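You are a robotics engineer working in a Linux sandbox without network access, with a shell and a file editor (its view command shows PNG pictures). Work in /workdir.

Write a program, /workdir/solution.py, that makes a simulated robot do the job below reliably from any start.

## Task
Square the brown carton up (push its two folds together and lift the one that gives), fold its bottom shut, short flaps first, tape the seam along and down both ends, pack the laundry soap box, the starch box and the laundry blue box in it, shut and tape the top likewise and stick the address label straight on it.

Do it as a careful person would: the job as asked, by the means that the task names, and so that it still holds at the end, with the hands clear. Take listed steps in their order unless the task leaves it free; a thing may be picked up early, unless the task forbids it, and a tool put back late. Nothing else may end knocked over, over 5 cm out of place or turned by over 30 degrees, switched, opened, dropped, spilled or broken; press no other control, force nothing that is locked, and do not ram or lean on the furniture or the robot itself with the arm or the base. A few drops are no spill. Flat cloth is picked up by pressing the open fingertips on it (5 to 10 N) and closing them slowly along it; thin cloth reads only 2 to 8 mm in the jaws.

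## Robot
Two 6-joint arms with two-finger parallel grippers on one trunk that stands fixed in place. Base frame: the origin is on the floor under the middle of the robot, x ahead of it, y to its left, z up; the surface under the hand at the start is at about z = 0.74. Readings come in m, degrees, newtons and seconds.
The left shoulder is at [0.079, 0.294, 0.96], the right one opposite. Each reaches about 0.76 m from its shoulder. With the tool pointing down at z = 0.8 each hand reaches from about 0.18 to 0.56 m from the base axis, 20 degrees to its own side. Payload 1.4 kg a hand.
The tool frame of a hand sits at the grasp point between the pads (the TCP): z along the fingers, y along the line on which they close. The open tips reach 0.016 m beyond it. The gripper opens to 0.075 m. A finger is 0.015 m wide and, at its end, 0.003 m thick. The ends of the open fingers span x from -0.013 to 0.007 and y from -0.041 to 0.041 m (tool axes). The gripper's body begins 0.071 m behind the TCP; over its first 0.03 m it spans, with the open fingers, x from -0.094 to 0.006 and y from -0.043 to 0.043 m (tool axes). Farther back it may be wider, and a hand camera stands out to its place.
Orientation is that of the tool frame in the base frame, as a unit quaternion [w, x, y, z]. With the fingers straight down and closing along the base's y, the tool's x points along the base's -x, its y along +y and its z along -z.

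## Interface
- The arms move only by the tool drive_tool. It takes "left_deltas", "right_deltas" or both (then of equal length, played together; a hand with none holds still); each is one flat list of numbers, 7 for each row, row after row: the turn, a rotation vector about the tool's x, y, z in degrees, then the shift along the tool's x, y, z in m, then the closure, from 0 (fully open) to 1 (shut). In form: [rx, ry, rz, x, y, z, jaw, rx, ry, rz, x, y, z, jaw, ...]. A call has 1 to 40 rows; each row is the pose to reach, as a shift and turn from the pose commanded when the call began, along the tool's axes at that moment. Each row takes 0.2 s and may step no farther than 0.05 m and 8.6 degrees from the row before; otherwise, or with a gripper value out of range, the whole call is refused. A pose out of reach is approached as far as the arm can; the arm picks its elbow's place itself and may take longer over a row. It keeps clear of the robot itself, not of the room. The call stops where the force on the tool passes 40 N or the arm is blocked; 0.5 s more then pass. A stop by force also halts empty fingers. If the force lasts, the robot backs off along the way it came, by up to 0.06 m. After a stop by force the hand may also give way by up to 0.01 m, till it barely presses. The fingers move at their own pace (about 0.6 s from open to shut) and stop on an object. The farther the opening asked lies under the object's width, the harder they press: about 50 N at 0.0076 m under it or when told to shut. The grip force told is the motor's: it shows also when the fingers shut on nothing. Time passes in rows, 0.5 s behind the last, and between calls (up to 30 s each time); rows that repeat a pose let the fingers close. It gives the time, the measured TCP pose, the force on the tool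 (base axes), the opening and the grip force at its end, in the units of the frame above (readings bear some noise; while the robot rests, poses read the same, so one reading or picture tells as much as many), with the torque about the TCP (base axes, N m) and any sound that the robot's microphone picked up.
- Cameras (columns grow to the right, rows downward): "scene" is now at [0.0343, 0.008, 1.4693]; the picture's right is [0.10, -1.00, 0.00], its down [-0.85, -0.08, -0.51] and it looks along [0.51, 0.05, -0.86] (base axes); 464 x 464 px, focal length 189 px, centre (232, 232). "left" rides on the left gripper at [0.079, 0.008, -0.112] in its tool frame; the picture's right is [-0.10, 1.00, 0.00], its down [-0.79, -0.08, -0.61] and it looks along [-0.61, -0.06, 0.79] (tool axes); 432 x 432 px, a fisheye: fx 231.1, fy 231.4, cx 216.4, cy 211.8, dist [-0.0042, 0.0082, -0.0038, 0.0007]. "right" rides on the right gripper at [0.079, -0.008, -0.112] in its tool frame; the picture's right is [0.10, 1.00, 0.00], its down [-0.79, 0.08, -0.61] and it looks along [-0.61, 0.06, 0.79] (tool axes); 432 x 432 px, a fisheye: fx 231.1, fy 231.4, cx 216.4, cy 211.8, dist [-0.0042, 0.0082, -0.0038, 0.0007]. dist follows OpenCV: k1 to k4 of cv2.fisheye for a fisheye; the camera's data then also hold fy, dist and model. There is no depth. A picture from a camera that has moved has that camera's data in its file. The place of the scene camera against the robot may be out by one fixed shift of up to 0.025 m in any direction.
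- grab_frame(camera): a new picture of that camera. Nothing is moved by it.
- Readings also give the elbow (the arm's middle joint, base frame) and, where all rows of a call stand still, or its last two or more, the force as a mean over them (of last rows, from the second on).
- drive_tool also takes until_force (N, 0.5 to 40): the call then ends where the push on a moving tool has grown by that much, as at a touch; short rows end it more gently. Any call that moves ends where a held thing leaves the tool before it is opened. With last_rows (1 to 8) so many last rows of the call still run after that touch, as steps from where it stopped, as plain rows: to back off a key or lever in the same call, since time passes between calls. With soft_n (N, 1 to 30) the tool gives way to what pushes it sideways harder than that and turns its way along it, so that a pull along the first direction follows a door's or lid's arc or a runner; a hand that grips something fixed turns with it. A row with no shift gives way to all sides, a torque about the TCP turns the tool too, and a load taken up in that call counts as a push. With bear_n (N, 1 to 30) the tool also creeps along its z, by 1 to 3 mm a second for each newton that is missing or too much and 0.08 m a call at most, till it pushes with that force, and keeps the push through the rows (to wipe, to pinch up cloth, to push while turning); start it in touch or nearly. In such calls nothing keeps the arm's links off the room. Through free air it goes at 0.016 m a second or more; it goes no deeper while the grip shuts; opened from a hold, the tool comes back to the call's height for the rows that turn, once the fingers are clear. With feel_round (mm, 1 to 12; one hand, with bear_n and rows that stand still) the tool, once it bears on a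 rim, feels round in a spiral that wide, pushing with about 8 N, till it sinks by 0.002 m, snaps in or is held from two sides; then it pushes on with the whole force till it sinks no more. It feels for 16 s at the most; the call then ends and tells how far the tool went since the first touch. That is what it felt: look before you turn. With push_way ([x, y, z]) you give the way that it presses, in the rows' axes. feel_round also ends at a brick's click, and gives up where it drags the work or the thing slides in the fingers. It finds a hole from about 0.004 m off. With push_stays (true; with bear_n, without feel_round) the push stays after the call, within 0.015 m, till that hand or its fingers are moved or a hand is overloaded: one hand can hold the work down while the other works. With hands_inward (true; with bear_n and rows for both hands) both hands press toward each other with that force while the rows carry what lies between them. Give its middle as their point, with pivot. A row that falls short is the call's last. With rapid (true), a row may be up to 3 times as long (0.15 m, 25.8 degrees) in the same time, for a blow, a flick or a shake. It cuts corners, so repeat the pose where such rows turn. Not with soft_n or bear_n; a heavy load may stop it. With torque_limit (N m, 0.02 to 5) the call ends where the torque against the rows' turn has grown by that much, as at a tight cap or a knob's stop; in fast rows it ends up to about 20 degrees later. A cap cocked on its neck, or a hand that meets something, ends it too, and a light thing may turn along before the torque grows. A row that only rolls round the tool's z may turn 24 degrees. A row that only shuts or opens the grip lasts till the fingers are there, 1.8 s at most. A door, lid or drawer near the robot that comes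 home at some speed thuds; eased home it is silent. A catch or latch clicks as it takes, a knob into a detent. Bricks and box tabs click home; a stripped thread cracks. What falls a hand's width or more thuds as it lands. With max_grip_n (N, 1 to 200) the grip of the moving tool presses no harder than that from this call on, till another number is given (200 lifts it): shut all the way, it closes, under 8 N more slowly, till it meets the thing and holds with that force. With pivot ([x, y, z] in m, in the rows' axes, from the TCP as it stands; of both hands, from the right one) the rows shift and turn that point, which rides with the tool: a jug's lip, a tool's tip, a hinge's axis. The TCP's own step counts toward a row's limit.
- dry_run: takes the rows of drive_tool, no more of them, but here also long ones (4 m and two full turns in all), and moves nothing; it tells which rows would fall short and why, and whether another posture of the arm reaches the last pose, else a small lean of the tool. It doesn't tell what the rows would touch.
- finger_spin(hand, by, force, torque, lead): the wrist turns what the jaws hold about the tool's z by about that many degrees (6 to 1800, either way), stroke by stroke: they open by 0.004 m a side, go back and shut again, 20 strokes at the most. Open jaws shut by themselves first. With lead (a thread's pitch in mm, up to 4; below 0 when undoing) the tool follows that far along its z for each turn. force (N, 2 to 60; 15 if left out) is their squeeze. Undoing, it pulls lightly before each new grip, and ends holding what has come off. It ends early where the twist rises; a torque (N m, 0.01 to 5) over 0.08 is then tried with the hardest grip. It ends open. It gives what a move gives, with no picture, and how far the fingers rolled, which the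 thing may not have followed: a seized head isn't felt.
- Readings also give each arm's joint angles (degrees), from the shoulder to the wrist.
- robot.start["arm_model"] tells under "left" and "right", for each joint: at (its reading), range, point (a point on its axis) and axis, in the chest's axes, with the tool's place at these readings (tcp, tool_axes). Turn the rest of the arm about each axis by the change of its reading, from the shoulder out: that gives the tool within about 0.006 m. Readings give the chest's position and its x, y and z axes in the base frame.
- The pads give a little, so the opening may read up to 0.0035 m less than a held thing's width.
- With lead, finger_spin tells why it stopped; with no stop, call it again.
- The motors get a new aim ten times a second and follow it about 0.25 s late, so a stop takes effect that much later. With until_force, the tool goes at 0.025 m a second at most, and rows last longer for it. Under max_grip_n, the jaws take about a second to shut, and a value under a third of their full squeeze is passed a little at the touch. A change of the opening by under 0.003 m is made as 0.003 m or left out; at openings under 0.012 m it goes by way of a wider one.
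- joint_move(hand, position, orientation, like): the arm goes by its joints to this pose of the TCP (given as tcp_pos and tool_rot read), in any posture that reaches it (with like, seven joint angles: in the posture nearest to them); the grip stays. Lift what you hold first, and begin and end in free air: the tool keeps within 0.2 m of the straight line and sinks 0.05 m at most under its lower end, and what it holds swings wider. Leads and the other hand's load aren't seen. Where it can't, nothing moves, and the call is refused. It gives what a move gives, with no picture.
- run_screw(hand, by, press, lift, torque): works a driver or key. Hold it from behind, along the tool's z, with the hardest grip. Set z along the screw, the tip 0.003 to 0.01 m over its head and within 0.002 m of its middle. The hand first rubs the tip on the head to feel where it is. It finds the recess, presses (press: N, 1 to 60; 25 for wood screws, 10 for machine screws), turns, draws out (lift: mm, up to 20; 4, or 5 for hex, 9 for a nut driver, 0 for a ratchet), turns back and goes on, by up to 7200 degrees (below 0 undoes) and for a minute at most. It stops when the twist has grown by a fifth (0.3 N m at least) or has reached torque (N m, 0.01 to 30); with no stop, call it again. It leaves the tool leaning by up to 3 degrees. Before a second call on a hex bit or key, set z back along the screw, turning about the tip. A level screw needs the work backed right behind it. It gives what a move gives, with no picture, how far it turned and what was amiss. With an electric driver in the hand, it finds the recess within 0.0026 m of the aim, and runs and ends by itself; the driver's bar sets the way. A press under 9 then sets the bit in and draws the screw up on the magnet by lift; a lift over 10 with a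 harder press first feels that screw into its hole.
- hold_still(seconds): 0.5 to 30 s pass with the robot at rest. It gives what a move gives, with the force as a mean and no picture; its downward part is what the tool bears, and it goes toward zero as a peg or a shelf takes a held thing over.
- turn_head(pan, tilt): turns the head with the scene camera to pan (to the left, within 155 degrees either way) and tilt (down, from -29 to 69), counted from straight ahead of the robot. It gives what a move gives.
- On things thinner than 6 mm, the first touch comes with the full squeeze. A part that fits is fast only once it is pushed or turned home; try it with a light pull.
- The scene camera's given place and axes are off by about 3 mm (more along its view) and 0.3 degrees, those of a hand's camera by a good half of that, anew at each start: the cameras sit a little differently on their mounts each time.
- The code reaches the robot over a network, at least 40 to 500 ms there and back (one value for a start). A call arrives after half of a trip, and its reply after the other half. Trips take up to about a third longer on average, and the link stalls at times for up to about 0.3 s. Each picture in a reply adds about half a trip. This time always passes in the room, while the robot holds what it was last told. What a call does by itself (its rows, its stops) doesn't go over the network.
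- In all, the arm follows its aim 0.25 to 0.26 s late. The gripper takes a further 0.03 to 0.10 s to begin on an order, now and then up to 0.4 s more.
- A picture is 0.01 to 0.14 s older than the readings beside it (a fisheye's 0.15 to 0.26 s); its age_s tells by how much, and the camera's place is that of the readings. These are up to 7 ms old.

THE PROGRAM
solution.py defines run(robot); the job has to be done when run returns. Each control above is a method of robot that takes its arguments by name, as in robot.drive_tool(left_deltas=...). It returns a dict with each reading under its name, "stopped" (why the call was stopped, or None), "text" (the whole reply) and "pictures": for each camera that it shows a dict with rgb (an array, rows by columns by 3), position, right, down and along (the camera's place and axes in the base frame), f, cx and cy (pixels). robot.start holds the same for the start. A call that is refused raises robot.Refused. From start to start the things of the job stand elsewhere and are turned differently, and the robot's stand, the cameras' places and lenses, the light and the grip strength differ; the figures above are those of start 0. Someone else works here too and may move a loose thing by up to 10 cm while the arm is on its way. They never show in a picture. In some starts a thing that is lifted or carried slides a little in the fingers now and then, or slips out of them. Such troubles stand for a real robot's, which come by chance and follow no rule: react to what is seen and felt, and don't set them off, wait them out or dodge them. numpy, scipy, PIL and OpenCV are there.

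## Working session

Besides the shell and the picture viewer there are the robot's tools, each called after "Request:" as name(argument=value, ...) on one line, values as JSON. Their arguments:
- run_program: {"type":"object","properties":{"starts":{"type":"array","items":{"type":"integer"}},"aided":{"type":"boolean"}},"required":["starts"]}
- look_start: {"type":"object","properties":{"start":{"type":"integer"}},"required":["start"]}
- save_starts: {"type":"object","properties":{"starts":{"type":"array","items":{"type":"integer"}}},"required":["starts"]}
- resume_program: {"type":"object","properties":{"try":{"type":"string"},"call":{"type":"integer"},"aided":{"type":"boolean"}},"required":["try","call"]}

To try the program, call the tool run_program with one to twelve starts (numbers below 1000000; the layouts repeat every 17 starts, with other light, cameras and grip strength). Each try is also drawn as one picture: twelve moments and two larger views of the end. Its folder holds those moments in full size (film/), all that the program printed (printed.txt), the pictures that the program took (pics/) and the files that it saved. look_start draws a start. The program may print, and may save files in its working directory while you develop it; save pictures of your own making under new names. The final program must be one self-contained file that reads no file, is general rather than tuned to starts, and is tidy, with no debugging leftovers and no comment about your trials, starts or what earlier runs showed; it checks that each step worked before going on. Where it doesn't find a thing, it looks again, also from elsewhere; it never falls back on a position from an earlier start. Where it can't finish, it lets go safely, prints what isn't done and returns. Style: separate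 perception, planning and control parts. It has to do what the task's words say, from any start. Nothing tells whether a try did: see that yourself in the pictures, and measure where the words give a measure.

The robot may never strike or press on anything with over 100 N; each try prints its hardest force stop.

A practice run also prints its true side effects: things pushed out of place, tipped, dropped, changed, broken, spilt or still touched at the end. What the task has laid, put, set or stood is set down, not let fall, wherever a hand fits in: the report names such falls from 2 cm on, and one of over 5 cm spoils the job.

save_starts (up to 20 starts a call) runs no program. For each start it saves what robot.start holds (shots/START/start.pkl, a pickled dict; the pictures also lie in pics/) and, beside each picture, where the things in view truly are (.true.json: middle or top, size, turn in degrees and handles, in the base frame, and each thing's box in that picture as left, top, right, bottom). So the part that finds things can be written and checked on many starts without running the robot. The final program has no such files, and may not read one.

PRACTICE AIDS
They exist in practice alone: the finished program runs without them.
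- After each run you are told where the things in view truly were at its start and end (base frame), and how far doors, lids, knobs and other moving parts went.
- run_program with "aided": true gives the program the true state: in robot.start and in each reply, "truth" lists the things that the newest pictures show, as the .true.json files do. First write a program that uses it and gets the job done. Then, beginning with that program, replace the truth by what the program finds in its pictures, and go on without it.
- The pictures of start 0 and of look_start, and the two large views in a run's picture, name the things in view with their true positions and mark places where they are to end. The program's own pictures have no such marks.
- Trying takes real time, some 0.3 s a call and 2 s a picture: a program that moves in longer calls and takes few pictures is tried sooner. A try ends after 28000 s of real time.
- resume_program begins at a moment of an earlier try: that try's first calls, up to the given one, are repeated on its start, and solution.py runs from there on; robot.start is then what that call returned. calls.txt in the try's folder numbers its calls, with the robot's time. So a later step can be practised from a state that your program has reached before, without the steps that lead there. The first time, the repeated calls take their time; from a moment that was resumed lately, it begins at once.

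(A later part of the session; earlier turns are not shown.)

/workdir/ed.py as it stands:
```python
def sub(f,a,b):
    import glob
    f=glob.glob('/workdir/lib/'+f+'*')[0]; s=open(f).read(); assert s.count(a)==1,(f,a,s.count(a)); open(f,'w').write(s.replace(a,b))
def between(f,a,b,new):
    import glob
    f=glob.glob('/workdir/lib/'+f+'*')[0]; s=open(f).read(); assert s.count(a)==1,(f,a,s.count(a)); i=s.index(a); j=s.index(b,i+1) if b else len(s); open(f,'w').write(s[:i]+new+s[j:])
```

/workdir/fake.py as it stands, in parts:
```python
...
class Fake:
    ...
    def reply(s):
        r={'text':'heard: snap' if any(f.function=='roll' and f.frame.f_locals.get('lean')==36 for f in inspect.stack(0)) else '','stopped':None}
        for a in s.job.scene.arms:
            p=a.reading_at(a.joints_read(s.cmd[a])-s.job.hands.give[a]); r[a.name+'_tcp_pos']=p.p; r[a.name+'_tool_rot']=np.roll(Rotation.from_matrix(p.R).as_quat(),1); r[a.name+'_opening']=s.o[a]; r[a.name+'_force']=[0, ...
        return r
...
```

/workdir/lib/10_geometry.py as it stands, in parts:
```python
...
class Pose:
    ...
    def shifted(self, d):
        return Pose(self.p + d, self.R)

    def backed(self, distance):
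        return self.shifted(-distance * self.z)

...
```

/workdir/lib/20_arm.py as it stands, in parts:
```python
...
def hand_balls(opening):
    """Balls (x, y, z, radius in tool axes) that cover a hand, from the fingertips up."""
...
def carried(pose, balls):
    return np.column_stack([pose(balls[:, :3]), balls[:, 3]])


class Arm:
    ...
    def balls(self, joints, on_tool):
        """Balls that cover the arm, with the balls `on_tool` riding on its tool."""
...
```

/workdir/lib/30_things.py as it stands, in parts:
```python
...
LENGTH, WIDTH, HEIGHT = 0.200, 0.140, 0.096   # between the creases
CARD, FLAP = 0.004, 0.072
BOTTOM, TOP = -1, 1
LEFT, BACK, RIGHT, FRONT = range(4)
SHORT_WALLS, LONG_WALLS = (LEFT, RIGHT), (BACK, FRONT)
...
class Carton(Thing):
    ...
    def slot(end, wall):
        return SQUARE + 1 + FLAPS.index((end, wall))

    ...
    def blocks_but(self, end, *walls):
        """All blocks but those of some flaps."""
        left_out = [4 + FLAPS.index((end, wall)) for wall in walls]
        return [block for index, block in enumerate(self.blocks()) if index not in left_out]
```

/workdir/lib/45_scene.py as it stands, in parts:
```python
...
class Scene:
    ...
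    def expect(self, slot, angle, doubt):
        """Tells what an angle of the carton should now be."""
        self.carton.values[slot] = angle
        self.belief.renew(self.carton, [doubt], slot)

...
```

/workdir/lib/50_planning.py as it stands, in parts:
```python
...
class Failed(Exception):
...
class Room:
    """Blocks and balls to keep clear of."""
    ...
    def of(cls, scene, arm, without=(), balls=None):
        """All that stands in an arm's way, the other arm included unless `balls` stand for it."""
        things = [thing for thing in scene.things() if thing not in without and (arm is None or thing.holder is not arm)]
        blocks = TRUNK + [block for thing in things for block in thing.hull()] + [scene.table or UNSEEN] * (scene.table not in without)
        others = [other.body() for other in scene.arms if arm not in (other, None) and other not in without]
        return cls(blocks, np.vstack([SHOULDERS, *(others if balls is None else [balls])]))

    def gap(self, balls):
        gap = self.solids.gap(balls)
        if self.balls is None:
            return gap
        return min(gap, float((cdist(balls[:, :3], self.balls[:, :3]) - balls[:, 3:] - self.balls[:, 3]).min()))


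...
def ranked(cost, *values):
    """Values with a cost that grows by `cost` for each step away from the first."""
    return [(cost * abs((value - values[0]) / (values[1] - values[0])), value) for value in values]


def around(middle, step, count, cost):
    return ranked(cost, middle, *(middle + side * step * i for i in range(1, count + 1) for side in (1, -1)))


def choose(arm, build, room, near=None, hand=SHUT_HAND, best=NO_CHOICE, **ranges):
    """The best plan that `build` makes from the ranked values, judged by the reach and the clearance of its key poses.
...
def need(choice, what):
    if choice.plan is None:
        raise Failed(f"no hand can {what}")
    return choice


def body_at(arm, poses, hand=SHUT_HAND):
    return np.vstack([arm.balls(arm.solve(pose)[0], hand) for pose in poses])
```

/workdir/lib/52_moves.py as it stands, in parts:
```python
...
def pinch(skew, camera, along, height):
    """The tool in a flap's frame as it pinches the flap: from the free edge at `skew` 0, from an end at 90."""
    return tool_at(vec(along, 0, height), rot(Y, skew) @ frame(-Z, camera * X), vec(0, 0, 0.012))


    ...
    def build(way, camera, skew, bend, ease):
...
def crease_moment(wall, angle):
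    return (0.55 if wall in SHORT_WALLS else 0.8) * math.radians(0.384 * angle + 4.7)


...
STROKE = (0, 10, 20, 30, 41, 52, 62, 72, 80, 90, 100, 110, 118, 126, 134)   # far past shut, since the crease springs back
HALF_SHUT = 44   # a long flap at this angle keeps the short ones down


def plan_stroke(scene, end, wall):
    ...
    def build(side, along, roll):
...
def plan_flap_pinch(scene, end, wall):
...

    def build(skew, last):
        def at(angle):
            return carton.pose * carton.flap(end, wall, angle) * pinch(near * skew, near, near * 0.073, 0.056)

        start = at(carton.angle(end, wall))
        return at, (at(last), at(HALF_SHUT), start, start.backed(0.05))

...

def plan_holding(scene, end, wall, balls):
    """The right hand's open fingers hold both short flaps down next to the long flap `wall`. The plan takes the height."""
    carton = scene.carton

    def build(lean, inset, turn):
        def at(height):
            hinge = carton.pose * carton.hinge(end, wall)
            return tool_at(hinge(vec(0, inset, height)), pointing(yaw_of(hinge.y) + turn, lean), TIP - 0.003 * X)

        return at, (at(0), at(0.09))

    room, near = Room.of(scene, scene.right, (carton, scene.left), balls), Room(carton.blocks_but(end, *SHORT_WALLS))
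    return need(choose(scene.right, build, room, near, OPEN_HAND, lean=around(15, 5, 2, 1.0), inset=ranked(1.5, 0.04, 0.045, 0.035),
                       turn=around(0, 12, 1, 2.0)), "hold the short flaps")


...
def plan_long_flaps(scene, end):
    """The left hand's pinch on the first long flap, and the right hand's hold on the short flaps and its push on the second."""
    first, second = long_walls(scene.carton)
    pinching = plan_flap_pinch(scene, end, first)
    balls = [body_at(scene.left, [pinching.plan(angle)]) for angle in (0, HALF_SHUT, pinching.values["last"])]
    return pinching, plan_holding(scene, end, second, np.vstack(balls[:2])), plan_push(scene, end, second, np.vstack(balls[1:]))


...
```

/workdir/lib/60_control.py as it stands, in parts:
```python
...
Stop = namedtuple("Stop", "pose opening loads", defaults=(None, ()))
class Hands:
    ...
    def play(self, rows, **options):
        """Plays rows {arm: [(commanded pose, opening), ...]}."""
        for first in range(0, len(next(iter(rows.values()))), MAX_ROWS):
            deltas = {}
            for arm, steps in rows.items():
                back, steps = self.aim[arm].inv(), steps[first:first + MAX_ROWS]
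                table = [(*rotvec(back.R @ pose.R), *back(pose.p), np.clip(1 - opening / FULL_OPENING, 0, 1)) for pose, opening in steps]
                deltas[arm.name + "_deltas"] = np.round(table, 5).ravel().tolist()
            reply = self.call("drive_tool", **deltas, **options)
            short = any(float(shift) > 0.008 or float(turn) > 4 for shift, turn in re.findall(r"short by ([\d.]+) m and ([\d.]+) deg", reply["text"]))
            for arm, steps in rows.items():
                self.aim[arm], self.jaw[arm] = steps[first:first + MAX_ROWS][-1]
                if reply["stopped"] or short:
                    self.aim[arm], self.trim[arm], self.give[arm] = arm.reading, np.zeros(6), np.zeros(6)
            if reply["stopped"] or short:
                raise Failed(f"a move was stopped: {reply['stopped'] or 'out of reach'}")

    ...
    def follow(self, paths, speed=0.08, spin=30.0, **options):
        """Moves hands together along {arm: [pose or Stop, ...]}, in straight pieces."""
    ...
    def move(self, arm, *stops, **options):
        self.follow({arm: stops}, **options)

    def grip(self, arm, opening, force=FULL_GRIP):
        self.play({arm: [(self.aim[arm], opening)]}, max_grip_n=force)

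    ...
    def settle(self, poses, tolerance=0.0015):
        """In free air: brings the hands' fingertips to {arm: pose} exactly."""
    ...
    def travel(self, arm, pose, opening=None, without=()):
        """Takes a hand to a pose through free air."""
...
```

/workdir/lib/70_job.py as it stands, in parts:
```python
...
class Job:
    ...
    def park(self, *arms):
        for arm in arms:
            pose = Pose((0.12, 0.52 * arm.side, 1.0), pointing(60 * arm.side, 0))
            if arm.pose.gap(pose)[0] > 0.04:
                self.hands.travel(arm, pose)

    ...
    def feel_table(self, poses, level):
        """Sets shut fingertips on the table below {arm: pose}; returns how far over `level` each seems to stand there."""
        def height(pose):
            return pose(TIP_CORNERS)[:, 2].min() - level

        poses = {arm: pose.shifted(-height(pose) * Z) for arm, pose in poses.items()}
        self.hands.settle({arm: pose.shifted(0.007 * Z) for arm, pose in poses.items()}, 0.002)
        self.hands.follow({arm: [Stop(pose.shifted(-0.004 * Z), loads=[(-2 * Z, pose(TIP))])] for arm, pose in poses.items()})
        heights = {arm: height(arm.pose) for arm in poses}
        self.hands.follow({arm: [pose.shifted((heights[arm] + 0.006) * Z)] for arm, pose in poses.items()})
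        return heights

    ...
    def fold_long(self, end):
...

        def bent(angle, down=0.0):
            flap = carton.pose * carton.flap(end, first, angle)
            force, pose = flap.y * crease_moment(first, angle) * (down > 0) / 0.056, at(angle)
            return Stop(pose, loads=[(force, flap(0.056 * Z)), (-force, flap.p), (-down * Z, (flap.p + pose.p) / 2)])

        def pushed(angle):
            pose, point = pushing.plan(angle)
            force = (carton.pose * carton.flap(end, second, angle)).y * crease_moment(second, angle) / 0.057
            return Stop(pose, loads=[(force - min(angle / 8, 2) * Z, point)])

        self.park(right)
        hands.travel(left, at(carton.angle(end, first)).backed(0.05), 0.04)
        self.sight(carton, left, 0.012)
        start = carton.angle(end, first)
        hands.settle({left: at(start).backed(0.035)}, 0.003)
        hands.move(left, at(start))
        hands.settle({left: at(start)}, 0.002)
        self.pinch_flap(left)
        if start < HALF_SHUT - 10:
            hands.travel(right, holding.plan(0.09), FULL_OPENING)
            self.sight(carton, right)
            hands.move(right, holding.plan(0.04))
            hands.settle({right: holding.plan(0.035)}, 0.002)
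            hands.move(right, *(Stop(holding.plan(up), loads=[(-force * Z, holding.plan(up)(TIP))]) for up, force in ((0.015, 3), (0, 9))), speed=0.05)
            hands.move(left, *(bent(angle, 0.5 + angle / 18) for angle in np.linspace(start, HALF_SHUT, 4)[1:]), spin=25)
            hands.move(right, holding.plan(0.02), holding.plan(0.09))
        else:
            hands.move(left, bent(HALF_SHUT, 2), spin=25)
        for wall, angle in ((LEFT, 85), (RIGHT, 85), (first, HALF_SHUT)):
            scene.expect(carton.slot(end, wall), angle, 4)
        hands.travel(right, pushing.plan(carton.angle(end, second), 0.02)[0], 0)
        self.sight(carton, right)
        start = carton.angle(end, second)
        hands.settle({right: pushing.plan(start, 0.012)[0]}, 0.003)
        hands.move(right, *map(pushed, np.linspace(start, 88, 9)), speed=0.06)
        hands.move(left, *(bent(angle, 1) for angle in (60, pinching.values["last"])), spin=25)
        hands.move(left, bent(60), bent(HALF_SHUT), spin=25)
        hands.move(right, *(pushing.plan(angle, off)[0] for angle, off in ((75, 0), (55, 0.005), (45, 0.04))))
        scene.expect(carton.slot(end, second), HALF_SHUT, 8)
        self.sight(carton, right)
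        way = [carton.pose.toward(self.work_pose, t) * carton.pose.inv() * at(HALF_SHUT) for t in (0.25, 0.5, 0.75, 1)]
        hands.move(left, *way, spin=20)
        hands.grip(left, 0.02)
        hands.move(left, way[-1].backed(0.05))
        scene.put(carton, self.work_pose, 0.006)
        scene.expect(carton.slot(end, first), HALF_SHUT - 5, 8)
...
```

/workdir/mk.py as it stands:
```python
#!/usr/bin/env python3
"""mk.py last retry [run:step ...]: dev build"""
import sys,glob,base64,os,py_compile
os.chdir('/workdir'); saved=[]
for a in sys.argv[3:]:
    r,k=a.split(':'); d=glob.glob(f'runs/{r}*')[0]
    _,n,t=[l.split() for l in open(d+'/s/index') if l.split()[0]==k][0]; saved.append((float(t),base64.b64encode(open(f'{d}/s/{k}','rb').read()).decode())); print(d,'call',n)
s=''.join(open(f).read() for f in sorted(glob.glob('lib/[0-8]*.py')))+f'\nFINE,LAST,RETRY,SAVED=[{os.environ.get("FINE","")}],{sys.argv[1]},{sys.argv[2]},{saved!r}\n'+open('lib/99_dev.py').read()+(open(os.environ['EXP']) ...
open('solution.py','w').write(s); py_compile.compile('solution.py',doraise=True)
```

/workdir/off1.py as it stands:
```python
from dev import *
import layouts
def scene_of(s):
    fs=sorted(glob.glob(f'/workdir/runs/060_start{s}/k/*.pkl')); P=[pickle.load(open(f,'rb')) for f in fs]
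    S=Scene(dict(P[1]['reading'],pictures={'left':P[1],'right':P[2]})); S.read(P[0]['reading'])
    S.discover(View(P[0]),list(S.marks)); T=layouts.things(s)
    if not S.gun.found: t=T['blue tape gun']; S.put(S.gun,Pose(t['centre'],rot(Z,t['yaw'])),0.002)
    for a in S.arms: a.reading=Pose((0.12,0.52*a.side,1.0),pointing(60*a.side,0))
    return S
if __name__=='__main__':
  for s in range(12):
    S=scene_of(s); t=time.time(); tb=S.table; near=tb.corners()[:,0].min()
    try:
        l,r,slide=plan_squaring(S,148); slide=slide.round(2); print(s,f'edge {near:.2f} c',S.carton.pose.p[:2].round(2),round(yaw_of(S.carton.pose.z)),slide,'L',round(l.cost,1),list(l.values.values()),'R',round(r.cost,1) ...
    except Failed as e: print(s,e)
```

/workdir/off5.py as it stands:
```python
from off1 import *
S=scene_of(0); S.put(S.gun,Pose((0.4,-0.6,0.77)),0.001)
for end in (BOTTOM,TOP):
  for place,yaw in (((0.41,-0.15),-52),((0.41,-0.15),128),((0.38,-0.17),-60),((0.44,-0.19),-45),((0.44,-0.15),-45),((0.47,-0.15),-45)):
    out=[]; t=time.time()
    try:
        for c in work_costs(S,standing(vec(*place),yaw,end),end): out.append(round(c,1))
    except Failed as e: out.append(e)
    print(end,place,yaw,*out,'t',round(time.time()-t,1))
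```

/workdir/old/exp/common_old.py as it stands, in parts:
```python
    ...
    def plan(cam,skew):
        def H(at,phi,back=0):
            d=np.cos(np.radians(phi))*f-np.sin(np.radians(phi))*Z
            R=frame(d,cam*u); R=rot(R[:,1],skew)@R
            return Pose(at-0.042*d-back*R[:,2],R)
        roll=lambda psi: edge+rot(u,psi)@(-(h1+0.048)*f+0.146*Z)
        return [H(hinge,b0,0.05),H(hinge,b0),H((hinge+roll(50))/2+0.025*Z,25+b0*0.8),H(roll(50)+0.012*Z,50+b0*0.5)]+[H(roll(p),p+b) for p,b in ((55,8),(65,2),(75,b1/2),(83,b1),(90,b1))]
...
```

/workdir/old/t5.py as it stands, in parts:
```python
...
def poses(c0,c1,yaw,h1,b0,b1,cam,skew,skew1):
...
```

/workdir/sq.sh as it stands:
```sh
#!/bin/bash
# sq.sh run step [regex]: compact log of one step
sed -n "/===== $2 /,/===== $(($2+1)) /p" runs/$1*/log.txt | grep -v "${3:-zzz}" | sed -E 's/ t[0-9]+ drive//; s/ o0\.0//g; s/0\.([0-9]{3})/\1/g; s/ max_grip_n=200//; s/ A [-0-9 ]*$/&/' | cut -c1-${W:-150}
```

Request:
run_program(starts=[0,3,5,11], aided=true)

```text
start 0: the program ran to its end; ended at 189 s after 91 calls; force stops 0; side effects: order carton back bottom is still touched; picture: runs/072_start0/film.png
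truly, at the start (base frame, m): brown carton middle [0.445, -0.088, 0.742], turned -88.0 degrees; laundry soap box middle [0.358, 0.17, 0.755], turned -145.0 degrees; brown carton inside top [0.403, -0.09, 0.813], turned -88.0 degrees; starch box middle [0.535, 0.088, 0.758], turned -168.0 degrees; laundry blue box middle [0.346, 0.267, 0.757], turned 44.0 degrees; address label middle [0.499, 0.217, 0.815], turned -71.0 degrees; brown carton left bottom flap middle [0.364, -0.061, 0.748], turned to 0.0 degrees (shut 90.0, open 0.0); label feeder middle [0.523, 0.225, 0.777], turned -71.0 degrees; brown carton front bottom flap middle [0.361, -0.092, 0.742], turned to 0.0 degrees (shut 90.0, open 0.0); brown carton left wall middle [0.444, -0.058, 0.748], turned to 2.0 degrees (shut 90.0, open 0.0); brown carton back bottom flap middle [0.366, -0.231, 0.751], turned to 0.0 degrees (shut 90.0, open 0.0); brown carton back wall middle [0.45, -0.228, 0.751], turned to 178.0 degrees (shut 90.0, open 0.0); brown carton left top flap middle [0.524, -0.055, 0.748], turned to 0.0 degrees (shut 90.0, open 0.0); brown carton front top flap middle [0.529, -0.085, 0.742], turned to 0.0 degrees (shut 90.0, open 0.0); brown carton back top flap middle [0.534, -0.225, 0.751], turned to 0.0 degrees (shut 90.0, open 0.0)
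truly, at the end (base frame, m): brown carton middle [0.38, -0.194, 0.858], turned -57.0 degrees; laundry soap box middle [0.358, 0.17, 0.755], turned -145.0 degrees; brown carton inside top [0.438, -0.156, 0.903], turned -57.0 degrees; starch box middle [0.535, 0.088, 0.758], turned -168.0 degrees; laundry blue box middle [0.346, 0.267, 0.757], turned 44.0 degrees; address label middle [0.499, 0.217, 0.815], turned -71.0 degrees; brown carton front bottom flap middle [0.38, -0.196, 0.941], turned to 5.2 degrees (shut 90.0, open 0.0); brown carton left bottom flap middle [0.402, -0.104, 0.911], turned to 83.9 degrees (shut 90.0, open 0.0); brown carton back bottom flap middle [0.48, -0.135, 0.938], turned to 42.2 degrees (shut 90.0, open 0.0); brown carton left wall middle [0.385, -0.071, 0.864], turned to 88.1 degrees (shut 90.0, open 0.0); brown carton back wall middle [0.502, -0.118, 0.864], turned to 91.9 degrees (shut 90.0, open 0.0); brown carton right bottom flap middle [0.477, -0.213, 0.905], turned to 87.9 degrees (shut 90.0, open 0.0); brown carton left top flap middle [0.386, -0.066, 0.784], turned to -0.7 degrees (shut 90.0, open 0.0); brown carton right wall middle [0.497, -0.241, 0.858], turned to 88.1 degrees (shut 90.0, open 0.0); brown carton back top flap middle [0.504, -0.114, 0.781], turned to 0.6 degrees (shut 90.0, open 0.0); brown carton front top flap middle [0.369, -0.198, 0.777], turned to -25.5 degrees (shut 90.0, open 0.0)
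truly, parts that move: brown carton left bottom flap turns from 90 (shut) to 0 (open) degrees: 0 at the start, 0 to 140 on the way, 83.9 at the end; brown carton front bottom flap turns from 90 (shut) to 0 (open) degrees: 0 at the start, -1.5 to 17.4 on the way, 5.2 at the end; brown carton left wall turns from 90 (shut) to 0 (open) degrees: 2 at the start, 2 to 135 on the way, 88.1 at the end; brown carton back bottom flap turns from 90 (shut) to 0 (open) degrees: 0 at the start, -18.3 to 50.1 on the way, 42.2 at the end; brown carton back wall turns from 90 (shut) to 0 (open) degrees: 178 at the start, 45 to 178 on the way, 91.9 at the end; brown carton left top flap turns from 90 (shut) to 0 (open) degrees: 0 at the start, -14.1 to 0 on the way, -0.7 at the end; brown carton front top flap turns from 90 (shut) to 0 (open) degrees: 0 at the start, -55.3 to 1.6 on the way, -25.5 at the end; brown carton back top flap turns from 90 (shut) to 0 (open) degrees: 0 at the start, 0 to 1.4 on the way, 0.6 at the end
FAILED 6 fold the long flaps of the bottom the carton is not where it should be

start 3: the program ran to its end; ended at 43 s after 34 calls; force stops 1, the hardest at 40 N; side effects: none; picture: runs/072_start3/film.png
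truly, at the start (base frame, m): brown carton middle [0.382, -0.169, 0.742], turned -62.0 degrees; laundry soap box middle [0.408, 0.114, 0.755], turned -2.0 degrees; brown carton inside top [0.345, -0.189, 0.813], turned -62.0 degrees; starch box middle [0.368, 0.264, 0.758], turned 86.0 degrees; laundry blue box middle [0.298, 0.144, 0.757], turned -147.0 degrees; address label middle [0.58, 0.116, 0.815], turned -66.0 degrees; brown carton left bottom flap middle [0.297, -0.181, 0.748], turned to 0.0 degrees (shut 90.0, open 0.0); brown carton front bottom flap middle [0.308, -0.209, 0.742], turned to 0.0 degrees (shut 90.0, open 0.0); brown carton left wall middle [0.367, -0.143, 0.748], turned to 2.0 degrees (shut 90.0, open 0.0); brown carton back bottom flap middle [0.374, -0.332, 0.751], turned to 0.0 degrees (shut 90.0, open 0.0); brown carton back wall middle [0.448, -0.293, 0.751], turned to 178.0 degrees (shut 90.0, open 0.0); brown carton left top flap middle [0.438, -0.105, 0.748], turned to 0.0 degrees (shut 90.0, open 0.0); brown carton front top flap middle [0.456, -0.13, 0.742], turned to 0.0 degrees (shut 90.0, open 0.0); brown carton back top flap middle [0.522, -0.253, 0.751], turned to 0.0 degrees (shut 90.0, open 0.0); label feeder middle [0.603, 0.127, 0.777], turned -66.0 degrees; blue tape gun middle [0.438, -0.503, 0.769], turned 5.0 degrees
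truly, at the end (base frame, m): brown carton middle [0.382, -0.169, 0.742], turned -62.0 degrees; laundry soap box middle [0.408, 0.114, 0.755], turned -2.0 degrees; brown carton inside top [0.345, -0.189, 0.813], turned -62.0 degrees; starch box middle [0.368, 0.264, 0.758], turned 86.0 degrees; laundry blue box middle [0.298, 0.144, 0.757], turned -147.0 degrees; address label middle [0.58, 0.116, 0.815], turned -66.0 degrees; brown carton left wall middle [0.367, -0.143, 0.748], turned to 2.0 degrees (shut 90.0, open 0.0); brown carton right wall middle [0.463, -0.319, 0.744], turned to 2.0 degrees (shut 90.0, open 0.0); brown carton left top flap middle [0.438, -0.105, 0.748], turned to 0.0 degrees (shut 90.0, open 0.0); brown carton right top flap middle [0.533, -0.281, 0.744], turned to -0.0 degrees (shut 90.0, open 0.0); brown carton back wall middle [0.448, -0.293, 0.751], turned to 178.0 degrees (shut 90.0, open 0.0); brown carton back top flap middle [0.522, -0.253, 0.751], turned to 0.0 degrees (shut 90.0, open 0.0); brown carton right bottom flap middle [0.392, -0.357, 0.744], turned to -0.0 degrees (shut 90.0, open 0.0); brown carton left bottom flap middle [0.297, -0.181, 0.748], turned to 0.0 degrees (shut 90.0, open 0.0); brown carton front bottom flap middle [0.308, -0.209, 0.742], turned to 0.0 degrees (shut 90.0, open 0.0); brown carton back bottom flap middle [0.374, -0.332, 0.751], turned to 0.0 degrees (shut 90.0, open 0.0)
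truly, parts that move: brown carton left bottom flap turns from 90 (shut) to 0 (open) degrees: 0 at the start, 0 to 0 on the way, 0 at the end; brown carton front bottom flap turns from 90 (shut) to 0 (open) degrees: 0 at the start, 0 to 0 on the way, 0 at the end; brown carton left wall turns from 90 (shut) to 0 (open) degrees: 2 at the start, 2 to 2 on the way, 2 at the end; brown carton back bottom flap turns from 90 (shut) to 0 (open) degrees: 0 at the start, 0 to 0 on the way, 0 at the end; brown carton back wall turns from 90 (shut) to 0 (open) degrees: 178 at the start, 178 to 178 on the way, 178 at the end; brown carton left top flap turns from 90 (shut) to 0 (open) degrees: 0 at the start, 0 to 0 on the way, 0 at the end; brown carton front top flap turns from 90 (shut) to 0 (open) degrees: 0 at the start, 0 to 0 on the way, 0 at the end; brown carton back top flap turns from 90 (shut) to 0 (open) degrees: 0 at the start, 0 to 0 on the way, 0 at the end
FAILED 2 square the carton up a move was stopped: stopped in row 3 (left hand): the force on the tool passed its limit at 40 N (the readings are from after the stop); the commanded pose is now the measured one

start 5: the program ran to its end; ended at 193 s after 100 calls; force stops 0; side effects: order carton back bottom is still touched; picture: runs/072_start5/film.png
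truly, at the start (base frame, m): brown carton middle [0.431, -0.103, 0.742], turned -56.0 degrees; laundry soap box middle [0.341, 0.11, 0.755], turned -89.0 degrees; brown carton inside top [0.396, -0.127, 0.813], turned -56.0 degrees; starch box middle [0.489, 0.152, 0.758], turned 89.0 degrees; laundry blue box middle [0.408, 0.132, 0.757], turned -81.0 degrees; address label middle [0.597, 0.08, 0.815], turned -90.0 degrees; brown carton left bottom flap middle [0.347, -0.123, 0.748], turned to 0.0 degrees (shut 90.0, open 0.0); brown carton front bottom flap middle [0.361, -0.15, 0.742], turned to 0.0 degrees (shut 90.0, open 0.0); brown carton left wall middle [0.414, -0.078, 0.748], turned to 2.0 degrees (shut 90.0, open 0.0); brown carton back bottom flap middle [0.438, -0.266, 0.751], turned to 0.0 degrees (shut 90.0, open 0.0); brown carton left top flap middle [0.481, -0.034, 0.748], turned to 0.0 degrees (shut 90.0, open 0.0); brown carton front top flap middle [0.5, -0.057, 0.742], turned to 0.0 degrees (shut 90.0, open 0.0); brown carton back wall middle [0.508, -0.22, 0.751], turned to 178.0 degrees (shut 90.0, open 0.0); brown carton back top flap middle [0.578, -0.173, 0.751], turned to 0.0 degrees (shut 90.0, open 0.0); label feeder middle [0.623, 0.08, 0.777], turned -90.0 degrees
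truly, at the end (base frame, m): brown carton middle [0.387, -0.195, 0.859], turned -53.0 degrees; laundry soap box middle [0.341, 0.11, 0.755], turned -89.0 degrees; brown carton inside top [0.444, -0.155, 0.905], turned -53.0 degrees; starch box middle [0.489, 0.152, 0.758], turned 89.0 degrees; laundry blue box middle [0.408, 0.132, 0.757], turned -81.0 degrees; address label middle [0.597, 0.08, 0.815], turned -90.0 degrees; brown carton front bottom flap middle [0.39, -0.197, 0.943], turned to 8.4 degrees (shut 90.0, open 0.0); brown carton left bottom flap middle [0.405, -0.105, 0.913], turned to 83.9 degrees (shut 90.0, open 0.0); brown carton back bottom flap middle [0.485, -0.133, 0.939], turned to 42.3 degrees (shut 90.0, open 0.0); brown carton left wall middle [0.385, -0.073, 0.867], turned to 88.0 degrees (shut 90.0, open 0.0); brown carton back wall middle [0.505, -0.114, 0.866], turned to 92.0 degrees (shut 90.0, open 0.0); brown carton right bottom flap middle [0.486, -0.21, 0.905], turned to 87.9 degrees (shut 90.0, open 0.0); brown carton left top flap middle [0.386, -0.067, 0.787], turned to -1.4 degrees (shut 90.0, open 0.0); brown carton right wall middle [0.507, -0.236, 0.858], turned to 88.0 degrees (shut 90.0, open 0.0); brown carton back top flap middle [0.505, -0.109, 0.782], turned to 1.3 degrees (shut 90.0, open 0.0); brown carton front top flap middle [0.376, -0.199, 0.778], turned to -25.2 degrees (shut 90.0, open 0.0)
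truly, parts that move: brown carton left bottom flap turns from 90 (shut) to 0 (open) degrees: 0 at the start, 0 to 141.2 on the way, 83.9 at the end; brown carton front bottom flap turns from 90 (shut) to 0 (open) degrees: 0 at the start, -1.5 to 21.2 on the way, 8.4 at the end; brown carton left wall turns from 90 (shut) to 0 (open) degrees: 2 at the start, 2 to 135 on the way, 88 at the end; brown carton back bottom flap turns from 90 (shut) to 0 (open) degrees: 0 at the start, -21.1 to 50.5 on the way, 42.3 at the end; brown carton left top flap turns from 90 (shut) to 0 (open) degrees: 0 at the start, -13.6 to 0 on the way, -1.4 at the end; brown carton front top flap turns from 90 (shut) to 0 (open) degrees: 0 at the start, -55 to 1.5 on the way, -25.2 at the end; brown carton back wall turns from 90 (shut) to 0 (open) degrees: 178 at the start, 45 to 178 on the way, 92 at the end; brown carton back top flap turns from 90 (shut) to 0 (open) degrees: 0 at the start, 0 to 1.4 on the way, 1.3 at the end
FAILED 6 fold the long flaps of the bottom the carton is not where it should be

start 11: the program ran to its end; ended at 214 s after 108 calls; force stops 0; side effects: order gun is still touched; picture: runs/072_start11/film.png
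truly, at the start (base frame, m): laundry soap box middle [0.473, 0.226, 0.755], turned 20.0 degrees; brown carton inside top [0.497, -0.076, 0.813], turned -130.0 degrees; starch box middle [0.391, 0.1, 0.758], turned 167.0 degrees; laundry blue box middle [0.365, 0.196, 0.757], turned -122.0 degrees; address label middle [0.636, 0.173, 0.815], turned -95.0 degrees; brown carton back bottom flap middle [0.375, -0.156, 0.751], turned to 0.0 degrees (shut 90.0, open 0.0); brown carton right bottom flap middle [0.358, -0.181, 0.744], turned to -0.0 degrees (shut 90.0, open 0.0); brown carton back wall middle [0.439, -0.21, 0.751], turned to 178.0 degrees (shut 90.0, open 0.0); brown carton front bottom flap middle [0.465, -0.049, 0.742], turned to 0.0 degrees (shut 90.0, open 0.0); brown carton left bottom flap middle [0.487, -0.028, 0.748], turned to 0.0 degrees (shut 90.0, open 0.0); brown carton back top flap middle [0.503, -0.264, 0.751], turned to 0.0 degrees (shut 90.0, open 0.0); brown carton left wall middle [0.548, -0.08, 0.748], turned to 2.0 degrees (shut 90.0, open 0.0); brown carton front top flap middle [0.593, -0.157, 0.742], turned to 0.0 degrees (shut 90.0, open 0.0); label feeder middle [0.662, 0.171, 0.777], turned -95.0 degrees; brown carton left top flap middle [0.609, -0.131, 0.748], turned to 0.0 degrees (shut 90.0, open 0.0)
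truly, at the end (base frame, m): brown carton middle [0.532, -0.283, 0.859], turned 117.0 degrees; brown carton inside top [0.467, -0.317, 0.899], turned 117.0 degrees; starch box middle [0.391, 0.1, 0.758], turned 167.0 degrees; laundry blue box middle [0.365, 0.196, 0.757], turned -122.0 degrees; address label middle [0.636, 0.173, 0.815], turned -95.0 degrees; blue tape gun middle [0.484, -0.591, 0.829], turned 29.0 degrees; brown carton right bottom flap middle [0.434, -0.256, 0.908], turned to 79.3 degrees (shut 90.0, open 0.0); brown carton right wall middle [0.421, -0.224, 0.857], turned to 88.1 degrees (shut 90.0, open 0.0); brown carton front bottom flap middle [0.516, -0.292, 0.939], turned to 25.6 degrees (shut 90.0, open 0.0); brown carton left wall middle [0.514, -0.405, 0.857], turned to 88.1 degrees (shut 90.0, open 0.0); brown carton right top flap middle [0.423, -0.223, 0.777], turned to -0.0 degrees (shut 90.0, open 0.0); brown carton back bottom flap middle [0.402, -0.345, 0.939], turned to 3.4 degrees (shut 90.0, open 0.0); brown carton left top flap middle [0.516, -0.403, 0.777], turned to 1.1 degrees (shut 90.0, open 0.0); brown carton back wall middle [0.402, -0.345, 0.855], turned to 91.9 degrees (shut 90.0, open 0.0); brown carton left bottom flap middle [0.497, -0.373, 0.903], turned to 86.9 degrees (shut 90.0, open 0.0); brown carton back top flap middle [0.39, -0.352, 0.775], turned to -27.9 degrees (shut 90.0, open 0.0)
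truly, parts that move: brown carton back bottom flap turns from 90 (shut) to 0 (open) degrees: 0 at the start, -18.1 to 17.2 on the way, 3.4 at the end; brown carton right bottom flap turns from 90 (shut) to 0 (open) degrees: -0 at the start, -1.5 to 143.1 on the way, 79.3 at the end; brown carton back wall turns from 90 (shut) to 0 (open) degrees: 178 at the start, 45 to 178 on the way, 91.9 at the end; brown carton front bottom flap turns from 90 (shut) to 0 (open) degrees: 0 at the start, -1.5 to 49.2 on the way, 25.6 at the end; brown carton left bottom flap turns from 90 (shut) to 0 (open) degrees: 0 at the start, 0 to 141.6 on the way, 86.9 at the end; brown carton back top flap turns from 90 (shut) to 0 (open) degrees: 0 at the start, -59.6 to 1.8 on the way, -27.9 at the end; brown carton left wall turns from 90 (shut) to 0 (open) degrees: 2 at the start, 2 to 135 on the way, 88.1 at the end; brown carton front top flap turns from 90 (shut) to 0 (open) degrees: 0 at the start, 0 to 1.3 on the way, 1 at the end
FAILED 7 tape the bottom the carton is not where it should be
```

```bash
cd /workdir; W=160 ./sq.sh 072_start0 6;  W=160 ./sq.sh 072_start3 2 | tail -14
```

```text
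67 # ===== 6 fold the long flaps of the bottom real 194
67 # plan_long_flaps left c3.3 skew=56 last=72 right c11.3 lean=15 inset=045 turn=0 right c0.0 along=0.02 roll=0 lean=35 (0s)
68 R23 R[114 -517 1.000 F -0 -2 1] 
69 L19 L[428 -021 1.011 F -3 2 -1 o38.5] 
70 look left carton 123/0.92 [-2 4 1] A 88 68 -6 74 0 0 0 0 0
71 L3 L[431 -033 999 F -3 1 -0 o38.5] 
72 L4 L[444 -062 983 F -2 2 -1 o38.5] 
73 L1 L[446 -062 984 F -3 1 0 o2.4] B73,-6,74,-1 @350 -193 860 y-63 t91
74 R14 R[381 -181 1.012 F -0 1 1 o74.5] @350 -192 859 y-63 t90
75 look right carton 180/0.90 [-1 4 1] A 87 69 -6 74 0 0 0 0 0
76 R5 R[386 -179 961 F 1 0 1 o74.5] 
77 R2 R[386 -178 954 F 0 -1 0 o74.5] 
78 R7 R[385 -178 913 F 1 0 3 o74.5] B97,-6,97,-2
79 L13 L[400 -086 966 F -0 0 6 o2.4] B98,43,97,-2 @351 -194 859 y-64 t90
80 R8 R[388 -179 1.009 F -4 -1 -2 o74.5] B83,43,88,-2
81 R5 R[330 -230 972 F 2 -0 1] B83,44,88,-2
82 look right carton 144/0.89 [-1 5 1] A 87 85 45 85 0 0 0 0 0
83 R2 R[338 -226 972 F -1 -1 -0] 
84 R18 R[385 -200 913 F -9 -3 18] sq88 B85,46,88,15 T0,1,0,-9 @384 -178 858 y-56 t90
85 L8 L[398 -074 971 F -1 7 17 o2.8] B86,50,88,17 T-14,1,0,-55 @421 -170 851 y-51 t69
86 L8 L[418 -072 977 F 5 1 1 o2.8] B85,41,88,15 T-1,1,0,-27 @405 -180 856 y-51 t84
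87 R9 R[369 -213 989 F 1 1 -2] B84,42,88,5 T-1,1,0,-26 @380 -193 858 y-56 t87
88 look right carton 157/0.28 [-30 5 2] feeder 75/0.31 starch 39/0.00 [-3 7 -0] A 87 85 45 85 44 0 0 0 0
88 # FAILED Failed('the carton is not where it should be') 
20 # ===== 2 square the carton up real 36
20 # plan_squaring left c0.0 fore=15 turn=0 lean=38 high_lean=35 right c1.8 fore=30 turn=0 lean=30 high_lean=35 (1s)
21 L19 L[358 -041 797 F -2 1 2] 
22 look left gun 21/0.30 [13 -5 0] carton 97/0.92 [13 -4 -1] soap 53/0.88 [14 -3 0] blue 12/0.61 [13 -1 -0] A 2 0 0 0 0 0 0 0 0
23 R11 R[529 -390 806 F -4 2 1] 
24 look right gun 18/0.48 carton 101/0.84 [12 -5 -1] A 2 0 0 0 0 0 0 0 0
25 L4 R4 L[356 -049 770 F -0 1 1] R[530 -394 773 F -3 3 0] T0,0,0,0
26 look left carton 94/0.89 [12 -4 -1] soap 27/0.93 [14 -2 0] blue 10/0.61 [13 -0 -0] A 2 0 0 0 0 0 0 0 0
27 look right gun 23/0.51 carton 92/0.91 [13 -4 -1] A 2 0 0 0 0 0 0 0 0
28 L2 R2 L[356 -047 766 F -1 3 1] R[533 -394 760 F 4 -3 -2] 
29 L2 R2 L[353 -047 765 F 1 -1 1] R[534 -394 761 F 0 0 -0] 
30 R2 R[532 -393 764 F 4 -3 -2] 
31 L3 R3 L[354 -049 759 F 1 0 2] R[533 -394 756 F 0 -1 -0]  !! stopped in row 3 (left hand): the force on the tool passed its limit at 40 N (the readings are fr
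31 # FAILED Failed('a move was stopped: stopped in row 3 (left hand): the force on the tool passed its limit at 40 N (the readings are from after the stop); the
```

```bash
cd /workdir; cat > /tmp/e1.py <<'E'
from ed import *
sub('60','''            if reply["stopped"] or short:
                raise Failed(''','''            if reply["stopped"] and "until_force" in options:
                return
            if reply["stopped"] or short:
                raise Failed(''')
sub('60','''    def grip(self, arm,''','''    def touch(self, arm, pose):
        """Creeps toward a pose till the hand meets something."""
        trim = self.trim[arm]
        self.move(arm, pose, speed=0.006, until_force=8)
        self.trim[arm] = trim

    def grip(self, arm,''')
between('70','''        self.hands.settle({arm: pose.shifted(0.007 * Z) for''','''        return heights''','''        self.hands.settle({arm: pose.shifted(0.005 * Z) for arm, pose in poses.items()}, 0.002)
        for arm, pose in poses.items():
            self.hands.touch(arm, pose.shifted(-0.007 * Z))
        heights = {arm: np.clip(height(arm.pose), -0.004, 0.004) for arm in poses}
        self.hands.follow({arm: [pose.shifted((heights[arm] + 0.006) * Z)] for arm, pose in poses.items()})
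''')
between('52','''    def build(skew, last):''','''def plan_holding''','''    def build(skew, inset, last):
        def at(angle):
            return carton.pose * carton.flap(end, wall, angle) * pinch(near * skew, near, near * (LENGTH / 2 - inset), 0.056)

        start = at(carton.angle(end, wall))
        if flaps.gap(carried(at(CLEARING[end]), hand)) < 0.002:
            return None, ()
        return at, (at(last), at(HALF_SHUT), start, start.backed(0.05))

    room, hand = Room.of(scene, scene.left, (scene.carton, scene.right)), hand_balls(CARD)
    flaps = Room(carton.blocks_but(end, wall, *SHORT_WALLS)[4:])
    return need(choose(scene.left, build, room, None, hand, skew=around(62, 6, 3, 0.4), inset=ranked(1.5, 0.027, 0.022),
                       last=[option for option in ranked(1.5, 80, 76, 72, 68) if option[1] >= CLEARING[end]]), "pinch a long flap")


''')
sub('52','''HALF_SHUT = 44   # a long flap at this angle keeps the short ones down
''','''HALF_SHUT = 44   # a long flap at this angle keeps the short ones down
CLEARING = {BOTTOM: 76, TOP: 56}   # and at this angle so far down that the other long flap passes over them
''')
sub('52','''    balls = [body_at(scene.left, [pinching.plan(angle)]) for angle in (0, HALF_SHUT, pinching.values["last"])]''','''    balls = [body_at(scene.left, [pinching.plan(angle)]) for angle in (0, HALF_SHUT, CLEARING[end], pinching.values["last"])]''')
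sub('52','np.vstack(balls[1:]))','np.vstack(balls[2:]))')
between('70','''        def bent(angle, down=0.0):''','''        self.park(right)
        hands.travel(left, at(carton.angle(end, first))''','''        def bent(angle, *loads):
            flap = carton.pose * carton.flap(end, first, angle)
            force, pose = flap.y * crease_moment(first, angle) / 0.056, at(angle)
            return Stop(pose, loads=[(force, flap(0.056 * Z)), (-force, flap.p), (-(0.5 + angle / 20) * Z, (flap.p + pose.p) / 2), *loads])

        def push(angles):
            paths = {left: [], right: []}
            for angle in angles:
                pose, point = pushing.plan(angle)
                force = (carton.pose * carton.flap(end, second, angle)).y * crease_moment(second, angle) / 0.057
                paths[right].append(Stop(pose, loads=[(force, point)]))
                paths[left].append(bent(CLEARING[end], (-force * (0.5, 0.5, 0), point)))
            hands.follow(paths, speed=0.06)

''')
between('70','''            hands.move(left, *(bent(angle, 0.5 + angle / 18) for angle in np.linspace(start, HALF_SHUT, 4)[1:]), spin=25)''','''        hands.travel(right, pushing.plan(carton.angle''','''            hands.move(left, *map(bent, np.linspace(start, HALF_SHUT, 4)[1:]), spin=25)
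            hands.move(right, holding.plan(0.02), holding.plan(0.09))
        hands.move(left, *map(bent, np.linspace(HALF_SHUT, CLEARING[end], 3)), spin=25)
        for wall, angle in ((LEFT, 88), (RIGHT, 88), (first, CLEARING[end])):
            scene.expect(carton.slot(end, wall), angle, 4)
''')
between('70','''        hands.move(right, *map(pushed,''','''        hands.move(right, *(pushing.plan(angle, off)''','''        push(np.linspace(start, 88, 9))
        hands.move(left, bent(pinching.values["last"]), bent(60), at(HALF_SHUT), spin=25)
        scene.expect(carton.slot(end, first), HALF_SHUT, 4)
''')
E
python3 /tmp/e1.py; OMP_NUM_THREADS=1 python3 off5.py; FINE=6 ./mk.py 30 0 072_start0:6 072_start5:6 072_start3:2
```

```text
-1 (0.41, -0.15) -52 0.0 1.1 3.6 4.2 1.4 1.7 5.8 t 1.3
-1 (0.41, -0.15) 128 0.0 1.1 3.6 4.2 1.7 1.4 5.8 t 1.4
-1 (0.38, -0.17) -60 0.0 1.1 6.4 4.8 0.0 0.8 3.4 t 1.3
-1 (0.44, -0.19) -45 0.0 1.1 3.4 2.4 3.0 8.2 no hand can lay the carton over t 1.3
-1 (0.44, -0.15) -45 0.0 1.1 3.4 2.5 1.4 5.9 no hand can lay the carton over t 1.5
-1 (0.47, -0.15) -45 0.0 1.1 3.5 3.6 1.4 9.5 no hand can lay the carton over t 1.3
1 (0.41, -0.15) -52 0.0 1.1 3.6 28.9 1.4 0.6 2.0 5.9 0.8 17.5 t 0.4
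1 (0.41, -0.15) 128 0.0 1.1 3.6 28.9 0.6 1.4 2.0 5.9 0.8 17.5 t 0.4
1 (0.38, -0.17) -60 0.0 1.1 3.6 33.7 0.0 0.0 2.0 5.8 0.8 21.5 t 0.4
1 (0.44, -0.19) -45 0.1 1.1 3.4 16.8 3.0 2.9 2.0 14.7 15.5 12.7 t 0.6
1 (0.44, -0.15) -45 0.0 1.1 3.4 19.0 1.4 1.6 2.0 10.5 6.8 12.0 t 0.4
1 (0.47, -0.15) -45 0.0 1.1 3.5 7.7 1.4 3.5 2.0 11.8 9.4 11.7 t 0.5
runs/072_start0 call 67
runs/072_start5 call 76
runs/072_start3 call 20
```

Request:
resume_program(try="072_start0", call=67, aided=true)

```text
start 0: the program ran to its end; ended at 363 s after 161 calls; force stops 0; side effects: none; picture: runs/073_start0/film.png
truly, at the start (base frame, m): brown carton middle [0.445, -0.088, 0.742], turned -88.0 degrees; laundry soap box middle [0.358, 0.17, 0.755], turned -145.0 degrees; brown carton inside top [0.403, -0.09, 0.813], turned -88.0 degrees; starch box middle [0.535, 0.088, 0.758], turned -168.0 degrees; laundry blue box middle [0.346, 0.267, 0.757], turned 44.0 degrees; address label middle [0.499, 0.217, 0.815], turned -71.0 degrees; brown carton left bottom flap middle [0.364, -0.061, 0.748], turned to 0.0 degrees (shut 90.0, open 0.0); label feeder middle [0.523, 0.225, 0.777], turned -71.0 degrees; brown carton front bottom flap middle [0.361, -0.092, 0.742], turned to 0.0 degrees (shut 90.0, open 0.0); brown carton left wall middle [0.444, -0.058, 0.748], turned to 2.0 degrees (shut 90.0, open 0.0); brown carton back bottom flap middle [0.366, -0.231, 0.751], turned to 0.0 degrees (shut 90.0, open 0.0); brown carton back wall middle [0.45, -0.228, 0.751], turned to 178.0 degrees (shut 90.0, open 0.0); brown carton left top flap middle [0.524, -0.055, 0.748], turned to 0.0 degrees (shut 90.0, open 0.0); brown carton front top flap middle [0.529, -0.085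, 0.742], turned to 0.0 degrees (shut 90.0, open 0.0); brown carton back top flap middle [0.534, -0.225, 0.751], turned to 0.0 degrees (shut 90.0, open 0.0)
truly, at the end (base frame, m): brown carton middle [0.394, -0.239, 0.859], turned -43.0 degrees; laundry soap box middle [0.358, 0.17, 0.755], turned -145.0 degrees; brown carton inside top [0.443, -0.187, 0.901], turned -43.0 degrees; starch box middle [0.535, 0.088, 0.758], turned -168.0 degrees; laundry blue box middle [0.346, 0.267, 0.757], turned 44.0 degrees; address label middle [0.499, 0.217, 0.815], turned -71.0 degrees; blue tape gun middle [0.507, -0.584, 0.769], turned 30.0 degrees; brown carton right top flap middle [0.515, -0.255, 0.779], turned to 1.3 degrees (shut 90.0, open 0.0); brown carton front top flap middle [0.395, -0.239, 0.775], turned to 1.1 degrees (shut 90.0, open 0.0); brown carton right bottom flap middle [0.49, -0.232, 0.906], turned to 85.7 degrees (shut 90.0, open 0.0); brown carton front bottom flap middle [0.395, -0.239, 0.943], turned to 1.0 degrees (shut 90.0, open 0.0)
truly, parts that move: brown carton left bottom flap turns from 90 (shut) to 0 (open) degrees: 0 at the start, 0 to 140 on the way, 88.2 at the end; brown carton front bottom flap turns from 90 (shut) to 0 (open) degrees: 0 at the start, -1.5 to 14.8 on the way, 1 at the end; brown carton left wall turns from 90 (shut) to 0 (open) degrees: 2 at the start, 2 to 135 on the way, 91.6 at the end; brown carton back bottom flap turns from 90 (shut) to 0 (open) degrees: 0 at the start, -18.3 to 90.5 on the way, 52.3 at the end; brown carton back wall turns from 90 (shut) to 0 (open) degrees: 178 at the start, 45 to 178 on the way, 88.4 at the end; brown carton left top flap turns from 90 (shut) to 0 (open) degrees: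 0 at the start, -3.6 to 0 on the way, -1.1 at the end; brown carton front top flap turns from 90 (shut) to 0 (open) degrees: 0 at the start, -6.1 to 4 on the way, 1.1 at the end; brown carton back top flap turns from 90 (shut) to 0 (open) degrees: 0 at the start, 0 to 19.4 on the way, 6.3 at the end
FAILED 7 tape the bottom the tape has not been cut
```

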